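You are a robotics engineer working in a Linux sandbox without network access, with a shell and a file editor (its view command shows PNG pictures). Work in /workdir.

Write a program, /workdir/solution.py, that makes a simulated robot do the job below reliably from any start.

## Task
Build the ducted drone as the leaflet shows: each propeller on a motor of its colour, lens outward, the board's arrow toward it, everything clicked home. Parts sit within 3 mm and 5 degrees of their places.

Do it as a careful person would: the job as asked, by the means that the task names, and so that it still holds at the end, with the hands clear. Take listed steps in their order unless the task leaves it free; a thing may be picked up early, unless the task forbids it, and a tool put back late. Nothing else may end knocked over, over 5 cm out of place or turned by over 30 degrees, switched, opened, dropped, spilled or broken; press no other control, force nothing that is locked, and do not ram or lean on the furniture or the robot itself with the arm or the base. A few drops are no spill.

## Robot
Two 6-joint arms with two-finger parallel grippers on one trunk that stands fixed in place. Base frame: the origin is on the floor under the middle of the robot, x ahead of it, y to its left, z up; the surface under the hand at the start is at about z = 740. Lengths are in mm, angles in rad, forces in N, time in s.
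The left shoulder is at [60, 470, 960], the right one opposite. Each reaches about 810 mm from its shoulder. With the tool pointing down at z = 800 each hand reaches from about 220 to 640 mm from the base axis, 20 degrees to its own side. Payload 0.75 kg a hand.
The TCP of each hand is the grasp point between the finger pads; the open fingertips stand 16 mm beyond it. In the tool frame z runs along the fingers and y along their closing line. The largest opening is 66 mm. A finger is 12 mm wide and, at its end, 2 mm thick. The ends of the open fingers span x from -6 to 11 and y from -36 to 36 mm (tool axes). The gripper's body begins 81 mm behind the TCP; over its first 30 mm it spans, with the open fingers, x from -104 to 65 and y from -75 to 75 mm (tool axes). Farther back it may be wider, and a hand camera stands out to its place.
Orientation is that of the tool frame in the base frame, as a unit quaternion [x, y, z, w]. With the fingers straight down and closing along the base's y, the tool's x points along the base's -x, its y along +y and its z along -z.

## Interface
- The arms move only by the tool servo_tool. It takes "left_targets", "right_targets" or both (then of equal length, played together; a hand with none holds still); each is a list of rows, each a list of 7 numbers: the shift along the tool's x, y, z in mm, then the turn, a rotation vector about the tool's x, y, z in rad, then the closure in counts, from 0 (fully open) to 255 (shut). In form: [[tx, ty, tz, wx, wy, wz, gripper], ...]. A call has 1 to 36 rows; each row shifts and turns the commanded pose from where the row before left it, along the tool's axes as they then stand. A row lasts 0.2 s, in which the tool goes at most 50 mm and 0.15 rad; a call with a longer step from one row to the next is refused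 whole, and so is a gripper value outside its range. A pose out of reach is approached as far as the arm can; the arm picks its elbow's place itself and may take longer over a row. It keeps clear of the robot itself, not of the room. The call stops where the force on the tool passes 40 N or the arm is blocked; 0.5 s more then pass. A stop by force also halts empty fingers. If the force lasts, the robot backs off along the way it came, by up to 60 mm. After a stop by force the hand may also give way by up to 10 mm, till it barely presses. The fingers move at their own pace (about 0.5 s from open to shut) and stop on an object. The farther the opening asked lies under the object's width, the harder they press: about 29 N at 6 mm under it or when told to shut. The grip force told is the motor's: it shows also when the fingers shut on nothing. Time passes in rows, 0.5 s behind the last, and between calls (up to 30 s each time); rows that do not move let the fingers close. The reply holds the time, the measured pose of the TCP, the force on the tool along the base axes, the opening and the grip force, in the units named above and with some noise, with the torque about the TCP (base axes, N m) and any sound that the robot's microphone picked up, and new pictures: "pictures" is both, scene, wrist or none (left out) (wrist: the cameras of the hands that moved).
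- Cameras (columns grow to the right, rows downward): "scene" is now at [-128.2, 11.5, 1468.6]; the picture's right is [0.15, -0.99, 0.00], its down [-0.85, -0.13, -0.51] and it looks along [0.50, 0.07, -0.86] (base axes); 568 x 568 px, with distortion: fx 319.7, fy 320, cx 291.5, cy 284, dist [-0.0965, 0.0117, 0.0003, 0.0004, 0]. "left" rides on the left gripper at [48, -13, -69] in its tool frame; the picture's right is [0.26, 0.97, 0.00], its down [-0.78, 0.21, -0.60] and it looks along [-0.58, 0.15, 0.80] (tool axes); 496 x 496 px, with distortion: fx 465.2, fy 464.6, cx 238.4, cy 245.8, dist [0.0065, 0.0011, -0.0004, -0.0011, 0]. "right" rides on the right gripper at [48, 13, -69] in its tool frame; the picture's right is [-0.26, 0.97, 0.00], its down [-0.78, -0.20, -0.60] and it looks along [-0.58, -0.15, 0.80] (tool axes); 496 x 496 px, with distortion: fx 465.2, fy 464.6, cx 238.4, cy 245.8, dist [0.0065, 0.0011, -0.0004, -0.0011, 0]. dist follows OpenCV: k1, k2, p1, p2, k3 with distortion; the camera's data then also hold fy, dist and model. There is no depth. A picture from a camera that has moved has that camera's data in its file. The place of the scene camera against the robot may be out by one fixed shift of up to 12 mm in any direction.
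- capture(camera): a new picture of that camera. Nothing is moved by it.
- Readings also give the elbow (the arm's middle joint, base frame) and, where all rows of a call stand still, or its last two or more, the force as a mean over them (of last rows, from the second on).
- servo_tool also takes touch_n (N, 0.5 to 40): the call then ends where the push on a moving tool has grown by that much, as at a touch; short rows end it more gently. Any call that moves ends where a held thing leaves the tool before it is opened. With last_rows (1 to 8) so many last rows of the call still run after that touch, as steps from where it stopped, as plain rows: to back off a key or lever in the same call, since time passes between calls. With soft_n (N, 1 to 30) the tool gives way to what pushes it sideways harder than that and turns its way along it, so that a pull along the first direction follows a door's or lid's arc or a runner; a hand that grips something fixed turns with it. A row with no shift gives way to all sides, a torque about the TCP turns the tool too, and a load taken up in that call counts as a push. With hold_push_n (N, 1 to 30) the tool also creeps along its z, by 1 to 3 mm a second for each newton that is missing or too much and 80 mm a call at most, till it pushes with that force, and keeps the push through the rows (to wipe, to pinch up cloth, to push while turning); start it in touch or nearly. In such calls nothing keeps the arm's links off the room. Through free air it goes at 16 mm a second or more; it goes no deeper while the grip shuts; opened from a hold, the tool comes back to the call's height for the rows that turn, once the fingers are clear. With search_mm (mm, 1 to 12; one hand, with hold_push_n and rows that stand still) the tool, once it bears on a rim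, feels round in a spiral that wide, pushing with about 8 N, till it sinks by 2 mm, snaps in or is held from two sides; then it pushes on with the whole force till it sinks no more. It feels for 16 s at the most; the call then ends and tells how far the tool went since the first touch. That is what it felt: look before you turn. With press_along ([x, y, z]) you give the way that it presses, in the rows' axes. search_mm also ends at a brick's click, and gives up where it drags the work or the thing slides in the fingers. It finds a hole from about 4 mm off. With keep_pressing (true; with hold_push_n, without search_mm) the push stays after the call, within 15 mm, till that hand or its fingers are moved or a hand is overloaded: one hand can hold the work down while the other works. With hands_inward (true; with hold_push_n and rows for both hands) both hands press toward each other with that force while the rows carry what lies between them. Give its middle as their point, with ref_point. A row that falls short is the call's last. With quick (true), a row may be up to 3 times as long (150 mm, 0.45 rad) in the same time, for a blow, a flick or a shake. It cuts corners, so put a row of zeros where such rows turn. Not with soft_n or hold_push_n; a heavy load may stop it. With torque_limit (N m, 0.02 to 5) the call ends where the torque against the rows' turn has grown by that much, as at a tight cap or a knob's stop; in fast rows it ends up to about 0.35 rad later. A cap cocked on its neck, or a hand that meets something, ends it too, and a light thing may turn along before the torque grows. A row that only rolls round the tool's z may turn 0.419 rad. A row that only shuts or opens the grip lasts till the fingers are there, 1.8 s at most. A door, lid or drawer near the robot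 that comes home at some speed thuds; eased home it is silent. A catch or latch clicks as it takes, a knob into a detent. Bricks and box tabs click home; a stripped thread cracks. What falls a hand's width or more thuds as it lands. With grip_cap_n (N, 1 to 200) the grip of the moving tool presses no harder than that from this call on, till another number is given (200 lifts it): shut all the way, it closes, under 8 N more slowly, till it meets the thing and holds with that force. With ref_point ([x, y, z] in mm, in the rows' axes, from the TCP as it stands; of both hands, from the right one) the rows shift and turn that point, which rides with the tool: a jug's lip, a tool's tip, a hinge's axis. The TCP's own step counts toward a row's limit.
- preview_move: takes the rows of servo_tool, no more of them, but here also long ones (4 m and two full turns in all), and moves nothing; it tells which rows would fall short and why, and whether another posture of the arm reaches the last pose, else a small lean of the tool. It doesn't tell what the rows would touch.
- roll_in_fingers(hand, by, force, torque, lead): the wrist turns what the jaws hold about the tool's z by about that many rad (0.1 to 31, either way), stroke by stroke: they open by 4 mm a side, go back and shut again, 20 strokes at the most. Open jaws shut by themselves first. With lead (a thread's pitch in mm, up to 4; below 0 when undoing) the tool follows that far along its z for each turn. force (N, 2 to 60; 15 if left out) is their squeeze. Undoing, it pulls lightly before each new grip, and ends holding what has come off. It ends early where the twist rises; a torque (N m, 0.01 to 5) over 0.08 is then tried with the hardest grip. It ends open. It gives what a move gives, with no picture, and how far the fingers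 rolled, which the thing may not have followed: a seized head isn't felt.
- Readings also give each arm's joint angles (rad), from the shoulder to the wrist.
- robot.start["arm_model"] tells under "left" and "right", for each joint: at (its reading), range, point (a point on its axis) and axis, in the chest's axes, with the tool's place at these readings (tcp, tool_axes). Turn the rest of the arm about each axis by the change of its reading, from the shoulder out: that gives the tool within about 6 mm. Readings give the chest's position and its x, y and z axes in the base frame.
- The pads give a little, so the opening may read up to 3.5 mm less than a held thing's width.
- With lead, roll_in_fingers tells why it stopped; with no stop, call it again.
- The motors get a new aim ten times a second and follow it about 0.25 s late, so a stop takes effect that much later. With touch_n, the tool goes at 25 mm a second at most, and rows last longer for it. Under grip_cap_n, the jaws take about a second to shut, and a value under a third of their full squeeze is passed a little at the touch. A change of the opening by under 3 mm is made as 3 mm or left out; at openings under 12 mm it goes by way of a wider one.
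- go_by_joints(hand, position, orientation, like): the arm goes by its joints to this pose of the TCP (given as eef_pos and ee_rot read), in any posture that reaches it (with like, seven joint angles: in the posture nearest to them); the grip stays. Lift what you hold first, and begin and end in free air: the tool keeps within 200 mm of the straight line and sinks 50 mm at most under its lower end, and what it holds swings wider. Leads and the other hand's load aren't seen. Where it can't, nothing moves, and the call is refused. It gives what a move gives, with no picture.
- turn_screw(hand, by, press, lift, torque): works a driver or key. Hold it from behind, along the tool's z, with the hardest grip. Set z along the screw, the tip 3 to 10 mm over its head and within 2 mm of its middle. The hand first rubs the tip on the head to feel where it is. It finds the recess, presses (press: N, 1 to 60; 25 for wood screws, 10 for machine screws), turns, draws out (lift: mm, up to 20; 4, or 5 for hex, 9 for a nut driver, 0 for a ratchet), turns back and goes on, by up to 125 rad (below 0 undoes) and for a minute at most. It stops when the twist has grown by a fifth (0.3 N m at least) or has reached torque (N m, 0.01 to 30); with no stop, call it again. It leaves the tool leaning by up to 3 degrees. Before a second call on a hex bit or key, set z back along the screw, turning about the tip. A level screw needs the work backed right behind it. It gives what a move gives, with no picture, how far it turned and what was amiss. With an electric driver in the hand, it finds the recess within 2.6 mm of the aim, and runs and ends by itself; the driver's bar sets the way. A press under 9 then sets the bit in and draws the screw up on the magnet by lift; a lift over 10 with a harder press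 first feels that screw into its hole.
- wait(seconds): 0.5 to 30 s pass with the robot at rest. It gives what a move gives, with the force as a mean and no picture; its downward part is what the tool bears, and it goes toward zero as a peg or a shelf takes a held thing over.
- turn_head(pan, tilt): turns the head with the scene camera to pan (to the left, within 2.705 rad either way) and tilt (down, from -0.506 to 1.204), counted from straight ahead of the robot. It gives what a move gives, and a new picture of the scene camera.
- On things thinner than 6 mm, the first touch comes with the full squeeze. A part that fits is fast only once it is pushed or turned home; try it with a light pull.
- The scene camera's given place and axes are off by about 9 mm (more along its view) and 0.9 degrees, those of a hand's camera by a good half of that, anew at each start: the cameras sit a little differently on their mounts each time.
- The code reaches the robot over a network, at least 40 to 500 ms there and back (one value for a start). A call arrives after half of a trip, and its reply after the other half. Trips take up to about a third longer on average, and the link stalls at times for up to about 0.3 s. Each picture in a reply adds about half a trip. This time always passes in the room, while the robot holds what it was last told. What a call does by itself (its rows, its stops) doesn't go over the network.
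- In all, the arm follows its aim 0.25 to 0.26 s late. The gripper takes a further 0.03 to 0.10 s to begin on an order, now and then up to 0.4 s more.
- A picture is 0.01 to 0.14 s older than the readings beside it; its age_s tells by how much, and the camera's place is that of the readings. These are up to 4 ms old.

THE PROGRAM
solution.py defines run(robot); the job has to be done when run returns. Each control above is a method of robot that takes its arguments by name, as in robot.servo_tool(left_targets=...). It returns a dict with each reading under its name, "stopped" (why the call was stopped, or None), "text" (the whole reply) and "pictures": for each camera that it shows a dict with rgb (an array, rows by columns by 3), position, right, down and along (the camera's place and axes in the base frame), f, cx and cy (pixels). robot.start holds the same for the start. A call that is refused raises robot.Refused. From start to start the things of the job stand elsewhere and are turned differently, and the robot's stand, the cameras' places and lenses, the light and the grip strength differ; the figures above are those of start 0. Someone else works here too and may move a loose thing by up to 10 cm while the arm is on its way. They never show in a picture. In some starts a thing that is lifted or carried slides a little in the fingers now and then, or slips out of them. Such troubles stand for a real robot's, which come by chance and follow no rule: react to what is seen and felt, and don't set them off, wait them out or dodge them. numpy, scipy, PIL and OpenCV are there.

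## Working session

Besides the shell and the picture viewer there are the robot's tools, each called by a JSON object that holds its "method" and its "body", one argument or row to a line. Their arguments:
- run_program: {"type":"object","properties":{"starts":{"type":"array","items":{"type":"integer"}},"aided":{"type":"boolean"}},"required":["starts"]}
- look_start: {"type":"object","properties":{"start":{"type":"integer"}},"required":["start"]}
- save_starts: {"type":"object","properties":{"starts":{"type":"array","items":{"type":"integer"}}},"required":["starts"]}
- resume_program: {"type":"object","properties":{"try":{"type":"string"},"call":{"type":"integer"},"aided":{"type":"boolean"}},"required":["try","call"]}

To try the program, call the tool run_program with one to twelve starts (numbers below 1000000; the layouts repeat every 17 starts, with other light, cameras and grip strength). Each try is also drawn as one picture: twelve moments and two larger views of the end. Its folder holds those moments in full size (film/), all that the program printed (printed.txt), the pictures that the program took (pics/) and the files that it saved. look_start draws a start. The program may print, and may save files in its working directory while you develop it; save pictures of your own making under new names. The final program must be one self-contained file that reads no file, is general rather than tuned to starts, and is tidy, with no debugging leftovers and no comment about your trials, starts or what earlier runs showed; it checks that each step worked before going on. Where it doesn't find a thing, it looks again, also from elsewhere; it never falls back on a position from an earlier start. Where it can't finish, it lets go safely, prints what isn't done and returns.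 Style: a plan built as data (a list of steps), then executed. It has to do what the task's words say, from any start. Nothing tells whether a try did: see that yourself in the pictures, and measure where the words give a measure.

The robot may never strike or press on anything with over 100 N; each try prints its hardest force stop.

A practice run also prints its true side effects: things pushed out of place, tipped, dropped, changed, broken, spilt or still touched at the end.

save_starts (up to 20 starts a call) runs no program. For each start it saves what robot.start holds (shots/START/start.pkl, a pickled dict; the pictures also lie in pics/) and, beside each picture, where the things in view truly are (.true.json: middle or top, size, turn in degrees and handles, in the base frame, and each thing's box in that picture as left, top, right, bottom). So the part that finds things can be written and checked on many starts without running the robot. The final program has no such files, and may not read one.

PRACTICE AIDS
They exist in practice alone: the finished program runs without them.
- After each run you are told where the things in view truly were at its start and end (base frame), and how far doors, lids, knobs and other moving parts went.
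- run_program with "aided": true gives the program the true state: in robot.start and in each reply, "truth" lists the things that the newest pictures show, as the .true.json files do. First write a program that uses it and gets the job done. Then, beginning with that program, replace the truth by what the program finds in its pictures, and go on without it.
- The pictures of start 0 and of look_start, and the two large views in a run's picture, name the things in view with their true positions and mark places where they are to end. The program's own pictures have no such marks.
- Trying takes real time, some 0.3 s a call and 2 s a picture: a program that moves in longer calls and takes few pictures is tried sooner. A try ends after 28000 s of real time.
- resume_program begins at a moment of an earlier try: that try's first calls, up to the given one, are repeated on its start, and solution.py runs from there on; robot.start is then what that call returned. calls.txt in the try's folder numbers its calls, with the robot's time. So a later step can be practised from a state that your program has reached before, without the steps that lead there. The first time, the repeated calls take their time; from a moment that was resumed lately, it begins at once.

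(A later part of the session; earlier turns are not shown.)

```bash
cd /workdir && ls -la && wc -l *.py && cat kin.py && cat idlib.py
```

```text
total 144
drwxr-xr-x  7 agent agent  4096 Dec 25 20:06 .
drwxr-xr-x 22 root  root   4096 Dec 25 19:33 ..
-rw-r--r--  1 agent agent   709 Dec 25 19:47 an1.py
-rw-r--r--  1 agent agent   536 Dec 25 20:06 an2.py
-rw-r--r--  1 agent agent  1807 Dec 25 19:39 base.py
-rw-r--r--  1 agent agent   548 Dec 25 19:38 cam.py
-rw-r--r--  1 agent agent  3686 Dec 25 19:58 chassis_T.pkl
-rw-r--r--  1 agent agent  3686 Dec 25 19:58 chassis_T2.pkl
-rw-r--r--  1 agent agent  3686 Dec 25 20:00 chassis_T3.pkl
-rw-r--r--  1 agent agent  3686 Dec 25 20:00 chassis_T4.pkl
-rw-r--r--  1 agent agent   726 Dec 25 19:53 dev.py
-rw-r--r--  1 agent agent  3728 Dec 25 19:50 idlib.py
-rw-r--r--  1 agent agent  2406 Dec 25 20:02 kin.py
-rw-r--r--  1 agent agent  5489 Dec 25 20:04 models.py
-rw-r--r--  1 agent agent  1075 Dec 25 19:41 mont.py
-rw-r--r--  1 agent agent  2510 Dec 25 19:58 pfit.py
drwxr-xr-x  2 agent agent  4096 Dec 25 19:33 pics
drwxr-xr-x  8 agent agent  4096 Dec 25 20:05 runs
drwxr-xr-x 19 agent agent  4096 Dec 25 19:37 shots
-rw-r--r--  1 agent agent  6731 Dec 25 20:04 solution.py
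drwxr-xr-x  3 agent agent  4096 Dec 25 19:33 start0
-rw-r--r--  1 agent agent   553 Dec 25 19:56 t1.py
-rw-r--r--  1 agent agent   768 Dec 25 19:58 t2.py
-rw-r--r--  1 agent agent   624 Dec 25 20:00 t3.py
-rw-r--r--  1 agent agent  1113 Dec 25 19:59 t4.py
-rw-r--r--  1 agent agent   493 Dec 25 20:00 t5.py
-rw-r--r--  1 agent agent  1571 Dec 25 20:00 t6.py
-rw-r--r--  1 agent agent  2148 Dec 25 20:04 t7.py
drwxr-xr-x  2 agent agent  4096 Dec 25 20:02 v
-rw-r--r--  1 agent agent 16966 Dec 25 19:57 vis.py
   12 an1.py
    8 an2.py
   35 base.py
   13 cam.py
   13 dev.py
   63 idlib.py
   43 kin.py
   74 models.py
   20 mont.py
   33 pfit.py
  121 solution.py
   10 t1.py
   14 t2.py
   10 t3.py
   19 t4.py
    5 t5.py
   21 t6.py
   29 t7.py
  337 vis.py
  880 total
import numpy as np, cv2, pickle, time
from scipy.spatial.transform import Rotation as Rot
np.set_printoptions(precision=2, suppress=True, linewidth=170)

def rot(v): return cv2.Rodrigues(np.asarray(v, float).reshape(3))[0]
def rotvec(R): return Rot.from_matrix(R).as_rotvec()
def rx(a): return rot([a, 0, 0])
def ry(a): return rot([0, a, 0])
def rz(a): return rot([0, 0, a])
def pose(R=None, p=(0, 0, 0)):
    T = np.eye(4); T[:3, 3] = p
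    if R is not None: T[:3, :3] = R
    return T
def inv(T): return pose(T[:3, :3].T, -T[:3, :3].T @ T[:3, 3])
def down(p, yaw=0.0, lean=0.0):
    return pose(rz(np.radians(yaw)) @ ry(np.radians(180 - lean)), p)
UPPER, FORE, HAND, BEND = np.hypot(300, 59.55), 300.0, 199.7, np.arctan2(59.55, 300)
class Kin:
    """joints: waist (ccw), shoulder, elbow, roll, wrist, twist"""
    def __init__(s, start, side):
        s.side = side
        s.base = np.array(start['arm_model'][side]['point'][1]) + np.array([0, 0, 960.0])
        s.sign = np.array([-1, 1, 1, -1, 1, -1] if side == 'left' else [1] * 6)
    def read(s, rep): return np.array(rep[s.side + '_joint angles'])[[0, 1, 3, 4, 5, 6]] * s.sign
    def fk(s, q, jac=False):
        R1 = rz(q[0]); R2 = R1 @ ry(q[1]); e = s.base + R2 @ [59.55, 0, 300]
        R3 = R2 @ ry(q[2] - np.pi / 2); w = e + R3 @ [300, 0, 0]
        R4 = R3 @ rx(q[3]); R5 = R4 @ ry(q[4]); R6 = R5 @ rx(q[5]); p = w + R6[:, 0] * HAND
        T = pose(R6 @ ry(np.pi / 2), p)
        if not jac: return T
        ax = np.array([R1[:, 2], R1[:, 1], R1[:, 1], R3[:, 0], R4[:, 1], R5[:, 0]])
        return T, np.vstack([np.cross(ax, p - np.array([s.base, s.base, e, w, w, w])).T, ax.T])
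    def ik(s, T):
        w = T[:3, 3] - HAND * T[:3, 2] - s.base
        r, d = np.hypot(w[0], w[1]), np.linalg.norm(w)
        if d > UPPER + FORE - 1: return None
        q0 = np.arctan2(w[1], w[0])
        a = np.arccos((UPPER ** 2 + d * d - FORE ** 2) / (2 * UPPER * d))
        b = np.arccos((UPPER ** 2 + FORE ** 2 - d * d) / (2 * UPPER * FORE))
        q1 = np.pi / 2 - np.arctan2(w[2], r) - a - BEND; q2 = np.pi - b + BEND
        M = (rz(q0) @ ry(q1 + q2 - np.pi / 2)).T @ T[:3, :3] @ ry(-np.pi / 2)
        return np.array([q0, q1, q2, np.arctan2(M[1, 0], -M[2, 0]), np.arccos(np.clip(M[0, 0], -1, 1)), np.arctan2(M[0, 1], M[0, 2])])
def read_pose(rep, side): return pose(Rot.from_quat(rep[side + '_ee_rot']).as_matrix(), rep[side + '_eef_pos'])
LOG = []
class Arm:
    def __init__(s, robot, side):
        s.r, s.side, s.k, s.g = robot, side, Kin(robot.start, side), 0
        s.T = read_pose(robot.start, side); s.C = s.T.copy()
    def take(s, rep, tag):
        s.rep = rep; s.T = read_pose(rep, s.side); s.q = s.k.read(rep); s.F = np.array(rep[s.side + '_ft_force'])
        d = {k: v for k, v in rep.items() if k != 'pictures'}
        d['cams'] = {n: dict(c) for n, c in rep.get('pictures', {}).items()}
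        LOG.append(dict(tag=tag, side=s.side, C=s.C.copy(), rep=d))
        if rep['stopped']: print(tag, 'STOP', rep['stopped']); s.C = s.T.copy()
        return rep
    def joints(s, T, tag='j'):
        s.C = T.copy()
        return s.take(s.r.go_by_joints(hand=s.side, position=T[:3, 3].tolist(), orientation=Rot.from_matrix(T[:3, :3]).as_quat().tolist()), tag)
    def go(s, T, tag='', pictures='none', step=30, g=None, still=0, **kw):
        if g is not None: s.g = g
        assert s.k.ik(T) is not None, ('reach', T[:3, 3])
        rv = rotvec(s.C[:3, :3].T @ T[:3, :3]); d = T[:3, 3] - s.C[:3, 3]
        n = int(max(1, np.ceil(np.linalg.norm(d) / step), np.ceil(np.linalg.norm(rv) / 0.14)))
        rows = [[*map(float, (s.C[:3, :3] @ rot(rv * i / n)).T @ d / n), *map(float, rv / n), s.g] for i in range(n)] + [[0] * 6 + [s.g]] * still
        s.C = T.copy()
        while rows:
            rep = s.r.servo_tool(**{s.side + '_targets': rows[:36]}, pictures=pictures if len(rows) <= 36 else 'none', **kw)
            rows = rows[36:]
        return s.take(rep, tag)
    def show(s, tag=''):
        print(tag, s.side, 't', s.rep['time'], 'p', s.T[:3, 3], 'err', s.T[:3, 3] - s.C[:3, 3], 'dq mrad', 1000 * (s.q - s.k.ik(s.C)), 'F', s.F, 'w', s.rep[s.side + '_grip_width'])
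def save(robot):
    pickle.dump(dict(start=robot.start, log=LOG), open('log.pkl', 'wb'))
MID = np.array([0, 18, 9, 0, -5, 0]) / 1000; HALF = np.array([4, 16, 10, 4, 5, 7]) / 1000
def okq(q): return q is not None and abs(q[3]) < 2.9 and abs(q[5]) < 2.95 and 0.15 < q[4] < 2.1 and q[2] > 0.55 and q[1] < 1.18
def moveq(s, T, tag='', pictures='none', g=None, still=0, step=35, **kw):
    qg = s.k.ik(T); assert okq(qg), (T[:3, 3], qg)
    if g is not None: s.g = g
    qc = qg - MID + HALF * np.clip((qg - s.q) / 0.01, -1, 1)
    q0 = s.k.ik(s.C); C1 = s.k.fk(qc)
    n = int(max(1, np.ceil(np.linalg.norm(C1[:3, 3] - s.C[:3, 3]) / step), np.ceil(np.abs(qc - q0).max() / 0.13)))
    while True:
        P = [s.C] + [pose(s.k.fk(q0 + (qc - q0) * i / n)[:3, :3], s.C[:3, 3] + (C1[:3, 3] - s.C[:3, 3]) * i / n) for i in range(1, n + 1)]
        D = [inv(a) @ b for a, b in zip(P, P[1:])]
        rows = [[*map(float, d[:3, 3]), *map(float, rotvec(d[:3, :3])), s.g] for d in D]
        if max(np.linalg.norm(r[3:6]) for r in rows) < 0.145: break
        n += 1
    rows += [[0] * 6 + [s.g]] * still
    s.C = C1
    while rows:
        rep = s.r.servo_tool(**{s.side + '_targets': rows[:36]}, pictures=pictures if len(rows) <= 36 else 'none', **kw)
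        rows = rows[36:]
        if rep['stopped']: break
    s.take(rep, tag)
    if np.abs(s.q - qg).max() > 0.04: print('OFF', tag, 1000 * (s.q - qg), rep['text'][:200])
    return rep
Arm.move = moveq
def truth(robot, name): return [t for t in robot.start['truth'] if name in t['name']]
def viewpose(s, P, yaw, lean, d, zmin=792):
    R = down([0, 0, 0], yaw, lean)[:3, :3]; sy = 13 if s.side == 'right' else -13
    cam = np.array([48, sy, -69.]); ray = np.array([0, 0, 22.]) - cam; ray /= np.linalg.norm(ray)
    while True:
        T = pose(R, np.array(P) - R @ (cam + ray * d))
        low = min((T @ [*p, 1])[2] for p in [(0, 0, 16), (65, 0, -81), (-104, 0, -81), (60, 0, -60)])
        if low >= zmin: return T
        d += 3
```

```bash
cd /workdir && cat vis.py && cat models.py
```

```text
from kin import *
from scipy.ndimage import gaussian_filter1d

# ---------------------------------------------------------------- shapes
(ANY, LIGHT, DARK, CARBON, FINGER, GREY, WHITE, PINK, GREEN, YELLOW, GOLD, BLUE, RED, PURPLE) = range(14)
HUES = {PINK: (337, 15), GREEN: (112, 30), YELLOW: (45, 14), GOLD: (37, 16), BLUE: (203, 18), RED: (3, 14), PURPLE: (272, 24)}
BRIGHTNESS = {LIGHT: 3, WHITE: 3, CARBON: 1, DARK: 1, FINGER: 0}


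class Mesh:
    """Quads with a material each, and the edges between them."""

    def __init__(self, points, quads, material, edges, sides):
        self.points, self.quads, self.material, self.edges, self.sides = points, quads, material, edges, sides
        corners = points[quads]
        normals = np.cross(corners[:, 2] - corners[:, 0], corners[:, 3] - corners[:, 1])
        self.normals = normals / (np.linalg.norm(normals, axis=1, keepdims=True) + 1e-12)
        self.heights = (self.normals * corners[:, 0]).sum(1)

    def moved(self, T):
        return Mesh(apply(T, self.points), self.quads, self.material, self.edges, self.sides)

    def at(self, x=0.0, y=0.0, z=0.0, turn=0.0):
        return self.moved(pose(rz(np.radians(turn)), (x, y, z)))


def apply(T, points):
    return np.asarray(points, float) @ T[:3, :3].T + T[:3, 3]


def loft(loops, materials):
    """A skin over closed loops that run anticlockwise, from the underside to the top."""
    loops = np.array(loops, float)
    bands, n = len(loops) - 1, loops.shape[1]
    b, i = np.divmod(np.arange(bands * n), n)
    here, on = b * n + i, b * n + (i + 1) % n
    edges = np.r_[np.c_[here, on], np.c_[here, here + n]]
    sides = np.r_[np.c_[here, (here - n) % (bands * n)], np.c_[here, b * n + (i - 1) % n]]
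    return Mesh(loops.reshape(-1, 3), np.c_[here, on, on + n, here + n],
                np.repeat(np.broadcast_to(materials, bands), n), edges, sides)


def join(meshes):
    p = np.cumsum([0] + [len(m.points) for m in meshes])
    q = np.cumsum([0] + [len(m.quads) for m in meshes])
    return Mesh(np.vstack([m.points for m in meshes]), np.vstack([m.quads + a for m, a in zip(meshes, p)]),
                np.hstack([m.material for m in meshes]), np.vstack([m.edges + a for m, a in zip(meshes, p)]),
                np.vstack([m.sides + a for m, a in zip(meshes, q)]))


def lathe(profile, materials, n=24):
    """A turned body from (radius, height) pairs."""
    a = np.arange(n) * 2 * np.pi / n
    swell = 1 + (np.pi / n) ** 2 / 3
    return loft([np.c_[swell * r * np.cos(a), swell * r * np.sin(a), np.full(n, z)] for r, z in profile], materials)


def block(hx, hy, radius, profile, materials):
    """A body with a rounded oblong section from (inset, height) pairs; an inset of None closes it."""
    per = 4 if radius else 1
    a = np.radians(np.repeat([0, 90, 180, 270], per) + np.tile(np.linspace(0, 90, per), 4))
    sx, sy = np.repeat([1, -1, -1, 1], per), np.repeat([1, 1, -1, -1], per)
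    loops = []
    for inset, z in profile:
        if inset is None:
            loops.append(np.tile([0, 0, z], (len(a), 1)))
        else:
            r = max(radius - inset, 0.01) if radius else 0
            loops.append(np.c_[sx * (hx - inset - r) + r * np.cos(a), sy * (hy - inset - r) + r * np.sin(a), np.full(len(a), z)])
    return loft(loops, materials)


def box(hx, hy, z0, z1, material, radius=0.0):
    return block(hx, hy, radius, [(None, z0), (0, z0), (0, z1), (None, z1)], material)


def rounded_box(hx, hy, z0, z1, r, material):
    return block(hx, hy, r, [(None, z0), (r, z0), (0.29 * r, z0 + 0.29 * r), (0, z0 + r), (0, z1 - r),
                             (0.29 * r, z1 - 0.29 * r), (r, z1), (None, z1)], material)


def cylinder(r, z0, z1, material, n=24):
    return lathe([(0, z0), (r, z0), (r, z1), (0, z1)], material, n)


# ---------------------------------------------------------------- pictures
class Picture:
    """An undistorted picture with its colour maps; pose is the camera's as given."""

    def __init__(self, data, white=None):
        self.K = np.array([[data['f'], 0, data['cx']], [0, data.get('fy', data['f']), data['cy']], [0, 0, 1.0]])
        rgb = cv2.undistort(np.ascontiguousarray(data['rgb']), self.K, np.array(data.get('dist', np.zeros(5)), float))
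        self.size = np.array(rgb.shape[1::-1])
        u, _, v = np.linalg.svd(np.array([data['right'], data['down'], data['along']]).T)
        self.pose = pose(u @ v, data['position'])
        rgb = rgb.astype(np.float32)
        self.white = self.cast(rgb) if white is None else white
        self.rgb = cv2.GaussianBlur(rgb / self.white.astype(np.float32), (0, 0), 0.7)
        hsv = cv2.cvtColor(self.rgb / 255, cv2.COLOR_RGB2HSV)
        self.hue, self.value = hsv[..., 0], hsv[..., 2] * 255
        self.vivid = hsv[..., 1] * self.value / (self.value + 12)
        self.maps = {}

    @staticmethod
    def cast(rgb):
        small = cv2.resize(rgb, (62, 62), interpolation=cv2.INTER_AREA).reshape(-1, 3)
        top = small.max(1)
        grey = small[(np.ptp(small, axis=1) < 0.2 * top) & (top > 50) & (top < 245)]
        if len(grey) < 50:
            return np.ones(3)
        return np.median(grey / grey.mean(1, keepdims=True), axis=0)

    def likeness(self, material):
        """How much each pixel looks like a coloured material (0 to 1), or its brightness for None."""
        if material not in self.maps:
            if material is None:
                self.maps[None] = np.log(self.rgb.mean(2) + 15)
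            else:
                hue, spread = HUES[material]
                off = np.abs((self.hue - hue + 180) % 360 - 180)
                self.maps[material] = np.clip((self.vivid - 0.13) / 0.3, 0, 1) * np.clip(2 - off / spread * 1.3, 0, 1)
        return self.maps[material]

    def project(self, points):
        return points[..., :2] / points[..., 2:] * self.K[[0, 1], [0, 1]] + self.K[:2, 2]

    def rays(self, pixels):
        flat = (np.asarray(pixels, float) - self.K[:2, 2]) / self.K[[0, 1], [0, 1]]
        return np.concatenate([flat, np.ones(flat.shape[:-1] + (1,))], -1)


def sample(image, pixels):
    shape = pixels.shape[:-1]
    xy = pixels.reshape(shape[0], -1, 2).astype(np.float32)
    out = cv2.remap(image, xy[..., 0], xy[..., 1], cv2.INTER_LINEAR, borderMode=cv2.BORDER_REPLICATE)
    return out.reshape(shape + image.shape[2:])


class View:
    """Meshes placed before a camera: tells what lies behind a pixel and which outlines can be seen."""

    def __init__(self, picture, items, ground=ANY):
        self.picture, self.ground = picture, ground
        self.meshes = [mesh.moved(T) for mesh, T in items]
        corners, planes, material, owner = [], [], [], []
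        for k, m in enumerate(self.meshes):
            shown = (m.heights < -1e-6) & (m.points[m.quads][..., 2].min(1) > 3)
            corners.append(picture.project(m.points[m.quads[shown]]))
            planes.append(m.normals[shown] / m.heights[shown, None])
            material.append(m.material[shown])
            owner.append(np.full(shown.sum(), k))
        corners = np.vstack(corners)
        inside = (corners.max(1) > 0).all(1) & (corners.min(1) < picture.size).all(1)
        self.corners, self.planes = corners[inside], np.vstack(planes)[inside]
        self.material, self.owner = np.hstack(material)[inside], np.hstack(owner)[inside]

    def behind(self, pixels):
        """Material, depth and item number at each pixel."""
        low, high = self.corners.min(1).astype(np.float32), self.corners.max(1).astype(np.float32)
        x, y = pixels[:, :1].astype(np.float32), pixels[:, 1:].astype(np.float32)
        p, f = np.nonzero((x >= low[:, 0]) & (x <= high[:, 0]) & (y >= low[:, 1]) & (y <= high[:, 1]))
        a = self.corners[f] - pixels[p, None]
        b = np.roll(a, -1, axis=1)
        hit = (a[..., 0] * b[..., 1] - a[..., 1] * b[..., 0] <= 1e-9).all(1)
        p, f = p[hit], f[hit]
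        z = 1 / (self.planes[f] * self.picture.rays(pixels[p])).sum(1)
        order = np.argsort(-z)
        material, depth, owner = np.full(len(pixels), self.ground), np.full(len(pixels), np.inf), np.full(len(pixels), -1)
        material[p[order]], depth[p[order]], owner[p[order]] = self.material[f[order]], z[order], self.owner[f[order]]
        return material, depth, owner

    def outline(self, k, spacing=5.0, width=1.5):
        """Points along the visible borders of item k: place, normal in the picture and the materials on both sides."""
        m, pic = self.meshes[k], self.picture
        front = (m.heights < 0)[m.sides]
        mats = m.material[m.sides]
        ids = np.nonzero((front[:, 0] != front[:, 1]) | (front.all(1) & (mats[:, 0] != mats[:, 1])))[0]
        ids = ids[m.points[m.edges[ids]][..., 2].min(1) > 3]
        ends = m.points[m.edges[ids]]
        flat = pic.project(ends)
        along = flat[:, 1] - flat[:, 0]
        length = np.linalg.norm(along, axis=1)
        total = np.r_[0, np.cumsum(np.minimum(length, 1500))]
        marks = np.arange(spacing / 2, total[-1], spacing)
        e = np.searchsorted(total, marks) - 1
        t = (marks - total[e]) / (total[e + 1] - total[e])
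        t = t * ends[e, 0, 2] / (t * ends[e, 0, 2] + (1 - t) * ends[e, 1, 2])
        points = ends[e, 0] + t[:, None] * (ends[e, 1] - ends[e, 0])
        pixels = pic.project(points)
        keep = ((pixels > 5) & (pixels < pic.size - 6)).all(1)
        e, t, points, pixels = e[keep], t[keep], points[keep], pixels[keep]
        normals = np.c_[-along[e, 1], along[e, 0]] / length[e, None]
        found = [v.reshape(4, -1) for v in self.behind(np.vstack([pixels + s * normals for s in (-2 * width, -0.3, 0.3, 2 * width)]))]
        material, depth, owner = found
        slack = 0.012 * points[:, 2]
        seen = (depth[1:3].max(0) > points[:, 2] - slack) & (owner[1:3] == k).any(0)
        seen &= (material[0] == material[1]) & (material[2] == material[3]) & (material[1] != material[2])
        return dict(points=points[seen], pixels=pixels[seen], normals=normals[seen], inner=material[1][seen],
                    outer=material[2][seen], edge=ids[e][seen], t=t[seen])


def pick(outline, keep):
    return {k: v[keep] for k, v in outline.items()}


def contrast_kinds(outline):
    """For each outline point, the map in which it shows (-1: none) and the sign of the step along its normal."""
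    kind, sign = np.full(len(outline['inner']), -1), np.zeros(len(outline['inner']))
    for a, b in set(zip(outline['inner'], outline['outer'])):
        here = (outline['inner'] == a) & (outline['outer'] == b)
        if a in HUES or b in HUES:
            if {a, b} != {YELLOW, GOLD}:
                kind[here], sign[here] = (a, -1) if a in HUES else (b, 1)
        elif FINGER in (a, b) and ANY in (a, b):
            kind[here], sign[here] = 0, (1 if a == FINGER else -1)
        elif a in BRIGHTNESS and b in BRIGHTNESS and abs(BRIGHTNESS[a] - BRIGHTNESS[b]) >= 2:
            kind[here], sign[here] = 0, np.sign(BRIGHTNESS[b] - BRIGHTNESS[a])
    return kind, sign


def usable(outline):
    kind, sign = contrast_kinds(outline)
    return pick(dict(outline, kind=kind, sign=sign), kind >= 0)


def steps(picture, outline, pixels):
    """The signed map of each outline point, read at its row of pixels."""
    out = np.zeros(pixels.shape[:-1], np.float32)
    for kind in set(outline['kind']):
        here = outline['kind'] == kind
        values = sample(picture.likeness(kind or None), pixels[here])
        out[here] = values * outline['sign'][here].reshape((-1,) + (1,) * (values.ndim - 1))
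    return out


def find_edges(picture, outline, reach):
    """Distance along each normal to the picture's edge, and how clear that edge is."""
    span = np.arange(-reach - 4, reach + 4.01, 0.5)
    pixels = outline['pixels'][:, None] + span[:, None] * outline['normals'][:, None]
    values = steps(picture, outline, pixels)
    rise = np.minimum(values[:, 12:-4] - values[:, 4:-12], values[:, 14:-2] - values[:, 2:-14])
    at = span[8:-8]
    soft = np.where(rise > 0.5, 0.5 + 0.3 * (rise - 0.5), rise)
    peak = np.ones_like(rise, bool)
    peak[:, 1:] &= rise[:, 1:] >= rise[:, :-1]
    peak[:, :-1] &= rise[:, :-1] >= rise[:, 1:]
    best = np.argmax(peak * soft * np.exp(-0.5 * (at / (0.9 * reach)) ** 2), axis=1)
    rows = np.arange(len(best))
    offset, clear = at[best], rise[rows, best]
    near = np.arange(-3, 3.01, 0.5)
    for _ in range(2):
        colours = sample(picture.rgb, outline['pixels'][:, None] + (offset[:, None] + near)[..., None] * outline['normals'][:, None])
        first, last = colours[:, :2].mean(1), colours[:, -2:].mean(1)
        change = last - first
        change -= 0.7 * change.mean(1, keepdims=True) * (outline['kind'] > 0)[:, None]
        share = ((colours - first[:, None]) * change[:, None]).sum(2) / (((last - first) * change).sum(1)[:, None] + 1e-3)
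        slope = np.clip(np.diff(share, axis=1), 0, None) ** 2
        offset = offset + (slope * (near[1:] - 0.25)).sum(1) / (slope.sum(1) + 1e-9)
    return offset, clear


def edge_slopes(picture, outline, about):
    """How far each outline point moves along its normal (px) for a small turn round a point and a shift."""
    p, n = outline['points'], outline['normals'] * picture.K[[0, 1], [0, 1]]
    g = np.c_[n, -(n * p[:, :2]).sum(1) / p[:, 2]] / p[:, 2:]
    return np.c_[np.cross(p - about, g), g]


def nudge(step, about):
    R = rot(step[:3])
    return pose(R, about - R @ about + step[3:])


def draw(picture, outline, offset=None, scale=2, img=None):
    if img is None:
        img = cv2.resize(np.clip(255 * (picture.rgb / 255) ** 0.75, 0, 255).astype(np.uint8), None, fx=scale, fy=scale, interpolation=cv2.INTER_CUBIC)
    for i, p in enumerate(outline['pixels']):
        a = tuple(np.round(((p + 0.5) * scale - 0.5) * 16).astype(int))
        if offset is not None and np.isfinite(offset[i]):
            b = tuple(np.round(((p + offset[i] * outline['normals'][i] + 0.5) * scale - 0.5) * 16).astype(int))
            cv2.line(img, a, b, (255, 255, 0), 1, cv2.LINE_AA, 4)
        cv2.circle(img, a, 14, (0, 255, 255), -1, cv2.LINE_AA, 4)
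    return img


def twist(T, about):
    """The small turn round a point and the shift that make up T."""
    return np.r_[rotvec(T[:3, :3]), apply(T, about) - about]


def best_shift(picture, outline, reach, grid=3):
    """The shift in the picture that lays an outline best on its edges, and the score there."""
    if len(outline['pixels']) < 5:
        return np.zeros(2), 0.0
    outline = pick(outline, np.linspace(0, len(outline['pixels']) - 1, min(160, len(outline['pixels']))).astype(int))
    span = np.arange(-reach, reach + 0.1, grid)
    shifts = np.stack(np.meshgrid(span, span), -1).reshape(-1, 2)
    pixels, across = outline['pixels'][:, None] + shifts, 3.5 * outline['normals'][:, None]
    rise = np.clip(steps(picture, outline, pixels + across) - steps(picture, outline, pixels - across), -0.2, 0.6)
    score = (rise * np.where(outline['kind'] > 0, 1.0, 0.5)[:, None]).mean(0) / 0.6
    best = np.argmax(score * (1 - 0.1 * (shifts ** 2).sum(1) / reach ** 2))
    return shifts[best], float(score[best])


def fit(picture, items, k, spread, about, reaches=(14, 8, 5, 3), ground=ANY, start=None):
    """Fit item k to the picture. spread is the covariance of its expected pose (turn round about, shift)."""
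    items = list(items)
    mesh, expected = items[k]
    T, trust = expected if start is None else start, np.linalg.inv(spread)
    result = dict(T=T, share=0.0, count=0, info=np.zeros((6, 6)))
    for reach in reaches:
        items[k] = (mesh, T)
        outline = usable(View(picture, items, ground).outline(k, 7 if reach > 6 else 4.5))
        if len(outline['kind']) < 8:
            return result
        offset, clear = find_edges(picture, outline, reach)
        slopes, gone = edge_slopes(picture, outline, about), twist(T @ inv(expected), about)
        base = np.clip((clear - 0.1) / 0.25, 0, 1) * 0.5
        step = np.zeros(6)
        for scale in np.geomspace(reach, max(0.8, reach / 5), 6):
            weight = base / (1 + ((offset - slopes @ step) / scale) ** 2) ** 2 / max(1, scale / 2) ** 2
            info = slopes.T @ (weight[:, None] * slopes)
            step = np.linalg.solve(info + trust, slopes.T @ (weight * offset) - trust @ gone)
        T = nudge(step, about) @ T
        good = (base > 0.1) & (np.abs(offset - slopes @ step) < 1.5)
        result = dict(T=T, share=float(good.mean()), count=int(good.sum()), info=info, outline=outline, offset=np.where(base > 0.1, offset, np.nan), weight=weight)
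    return result


def spread_of(turn_deg, shift_mm):
    return np.diag(np.r_[np.broadcast_to(np.radians(turn_deg), 3), np.broadcast_to(shift_mm, 3)] ** 2)


def shifted(picture, T, about, shift):
    """T after a turn of the view that moves the picture of a point by so many pixels."""
    a, b = about / np.linalg.norm(about), picture.rays(picture.project(about) + shift)
    return pose(rot(np.cross(a, b / np.linalg.norm(b)))) @ T
from vis import *
PC = dict(mx=47.0, my=64.0, ro=42.85, ri=37.4, h=4.0, br=9.2, b0=7.6, b1=16.7, bc=2.0, sh=26.0, base=10.3, sw=3.55, sa=120.0,
          nx=57.0, nhx=13.1, nhy=14.1, nw=2.5, nh=9.2, tx=-56.0, tro=7.5, tri=5.8, th=13.0, px0=-70.0, px1=72.0, py=21.0, pin=16.0, lug=10.0, lr=38.5, pr=6.0, nc=1.4, tc=1.1)
def chassis(P=PC):
    globals().update(P)
    top = [GREY, GREY, CARBON]
    parts = [box((px1 - px0) / 2, py, 0, h, top, pr).at((px0 + px1) / 2)]
    for sx in (1, -1):
        for sy in (1, -1):
            colour = PINK if sx * sy > 0 else GREEN
            inward = np.degrees(np.arctan2(-sy * my, -sx * mx))
            pod = [lathe([(ri, 0), (ro, 0), (ro, h), (ri, h), (ri, 0)], top + [GREY], 48), cylinder(base, 0, h, GREY), cylinder(br - 1, h, b0, GREY),
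                   lathe([(0, b0), (br, b0), (br, b1 - bc), (br - bc, b1), (0, b1)], colour), cylinder(1.0, b1, sh, GREY, 6)]
            for turn in (0, sa, -sa):
                far = 64 if turn == 0 else ri + 1
                pod += [box(far / 2, sw, 0, h, top).at(far / 2).at(turn=inward + turn), box(1.5, 3.5, h, lug, GREY).at(lr).at(turn=inward + turn)]
            parts += [join(pod).at(sx * mx, sy * my), cylinder(1.2, h, pin, GREY, 6).at(sx * 10, sy * 10)]
    parts += [block(nhx, nhy, 0, [(nw, h), (0, h), (0, nh), (nw - nc, nh), (nw, nh - nc), (nw, h)], YELLOW).at(nx),
              lathe([(tri - tc, h), (tro, h), (tro, th), (tri, th), (tri - tc, th - tc), (tri - tc, h)], GOLD).at(tx)]
    return join(parts)
PF = dict(tip=18.65, x0=-2.45, x1=7.5, y0=-0.1, t0=1.8, xa=-21.2, xb=17.75, yi=5.06, yo=25.3, yo2=20.0)
def finger(P=PF, side=1):
    globals().update(P)
    def loop(z, a, b, c, d, e=None): return [(b, c, z), (b, d, z), (a, d if e is None else e, z), (a, c, z)]
    loops = np.array([[(0, 10, -64)] * 4, loop(-64, -30, 38, 4, 26), loop(-46, -28, 38, 3.5, 24), loop(-34, xa, xb, yi, yo, yo2), loop(tip, x0, x1, y0, y0 + t0), [(0, 1, tip)] * 4], float)
    if side < 0: loops = loops[:, ::-1] * [1, -1, 1]
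    return loft(loops, [GREY, GREY, GREY, FINGER, FINGER])
def fingers(w, P=PF): return join([finger(P, 1).at(y=w / 2), finger(P, -1).at(y=-w / 2)])

def patch(points, z, material):
    p = np.c_[np.array(points, float), np.full(len(points), z)]
    middle = np.tile(p.mean(0), (len(p), 1))
    return loft([middle, p, middle], material)
PB = dict(gx=10.0, gy=10.0, gr=3.2, gh=7.0, gi=1.5, gc=0.5, pz=4.3, cz=5.5, at=5.0, ab=0.0, aw=4.2, ae=-5.0, asw=1.6)
def board(P=PB):
    globals().update(P)
    parts = [box(14.5, 14.5, pz - 1.6, pz, GREY, 2.5), box(5.5, 5.5, pz, cz, DARK),
             patch([(at, 0), (ab, aw), (ab, -aw)], cz + 0.1, WHITE), patch([(ab + .1, asw), (ae, asw), (ae, -asw), (ab + .1, -asw)], cz + 0.1, WHITE)]
    parts += [lathe([(0, pz), (gr, pz), (gr, gh - gc), (gr - gc, gh), (0, gh)], RED, 16).at(sx * gx, sy * gy) for sx in (1, -1) for sy in (1, -1)]
    return join(parts)
PK = dict(kx=10.0, ky=11.0, kz=26.0, kr=2.0, lz=16.0, lrad=6.5, ll=8.0)
def camera(P=PK):
    globals().update(P)
    return join([rounded_box(kx, ky, 0, kz, kr, YELLOW), cylinder(lrad, 0, ll, DARK).moved(pose(ry(np.pi / 2), (kx, 0, lz)))])
PA = dict(ax=29.0, ay=15.0, az=24.0, ar=2.0, cap=2.0)
def battery(P=PA):
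    globals().update(P)
    m = block(az / 2, ay, ar, [(None, -ax), (1, -ax), (0, -ax + 1), (0, -ax + cap), (0, ax - cap), (0, ax - 1), (1, ax), (None, ax)], [DARK, DARK, DARK, RED, DARK, DARK, DARK])
    return m.moved(pose(ry(np.pi / 2), (0, 0, az / 2)))
PT = dict(pr_=4.2, pl=12.0, sr=2.0, h0=35.0, hr=8.0, hl=55.0, hc=1.5, pc=0.8)
def antenna(P=PT):
    globals().update(P)
    return join([lathe([(0, 0), (pr_ - pc, 0), (pr_, pc), (pr_, pl), (0, pl)], GOLD, 16), cylinder(sr, pl, h0, DARK, 10), lathe([(0, h0), (hr - hc, h0), (hr, h0 + hc), (hr, hl - hc), (hr - hc, hl), (0, hl)], PURPLE)])
PD = dict(dro=43.0, dri=40.0, dh=24.0, dro2=42.5, dri2=40.0)
def duct(P=PD):
    globals().update(P)
    return lathe([(dri2, 0), (dro2, 0), (dro, dh), (dri, dh), (dri2, 0)], BLUE, 64)
PP = dict(ur=5.5, uh=9.0, hole=1.05, bz=5.0, pitch=18.0, pitch2=18.0, w0=2.5, w1=4.6, w2=5.6, w3=5.2, w4=3.6, w5=1.8, bl=37.5, bt=0.6, sweep=0.0)
def propeller(P=PP, colour=PINK, hand=-1):
    globals().update(P)
    loops = []
    for r, w in zip((ur - 1, ur - 1, 11, 18, 25, 32, bl - 2, bl), (0, w0, w1, w2, w3, w4, w5, 0)):
        a = hand * np.radians(pitch + (pitch2 - pitch) * r / 37); t = bt if w else 0
        loops.append([(r, y * np.cos(a) - z * np.sin(a) + hand * sweep * r / 37, bz + y * np.sin(a) + z * np.cos(a)) for y, z in ((w, 0), (0, t), (-w, 0), (0, -t))])
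    blade = loft(loops, colour)
    return join([lathe([(0, 0), (ur, 0), (ur, uh), (hole, uh), (0, uh)], [colour] * 3 + [DARK]), blade, blade.at(turn=180)])
PY = dict(cx=38.0, cy=19.0, ch=19.0, cr=2.0, wx=32.1, wy=18.1, wh=26.0, ww=2.5, wo=0.0, qx=20.0, qhx=2.5, qhy=5.0, vx=6.0, vw=1.2, v0=4.0, v1=11.0, vo=0.0, qo=0.0)
def canopy(P=PY):
    globals().update(P)
    parts = [block(cx, cy, cr, [(None, 0), (0, 0), (0, ch - 1), (1, ch), (None, ch)], WHITE), block(wx, wy, 0, [(ww, ch), (0, ch), (0, wh), (ww - 1.4, wh), (ww, wh - 1.4), (ww, ch)], WHITE).at(wo)]
    vent = patch([(vw, v0), (vw, v1), (-vw, v1), (-vw, v0)], cy + 0.1, DARK).moved(pose(rx(np.pi / 2)))
    for turn in (0, 180):
        parts += [patch([(qhx, qhy), (-qhx, qhy), (-qhx, -qhy), (qhx, -qhy)], ch + 0.2, GOLD).at(qx).at(turn=turn).at(qo)] + [vent.at(i * vx).at(turn=turn).at(vo) for i in range(-3, 4)]
    return join(parts)
```

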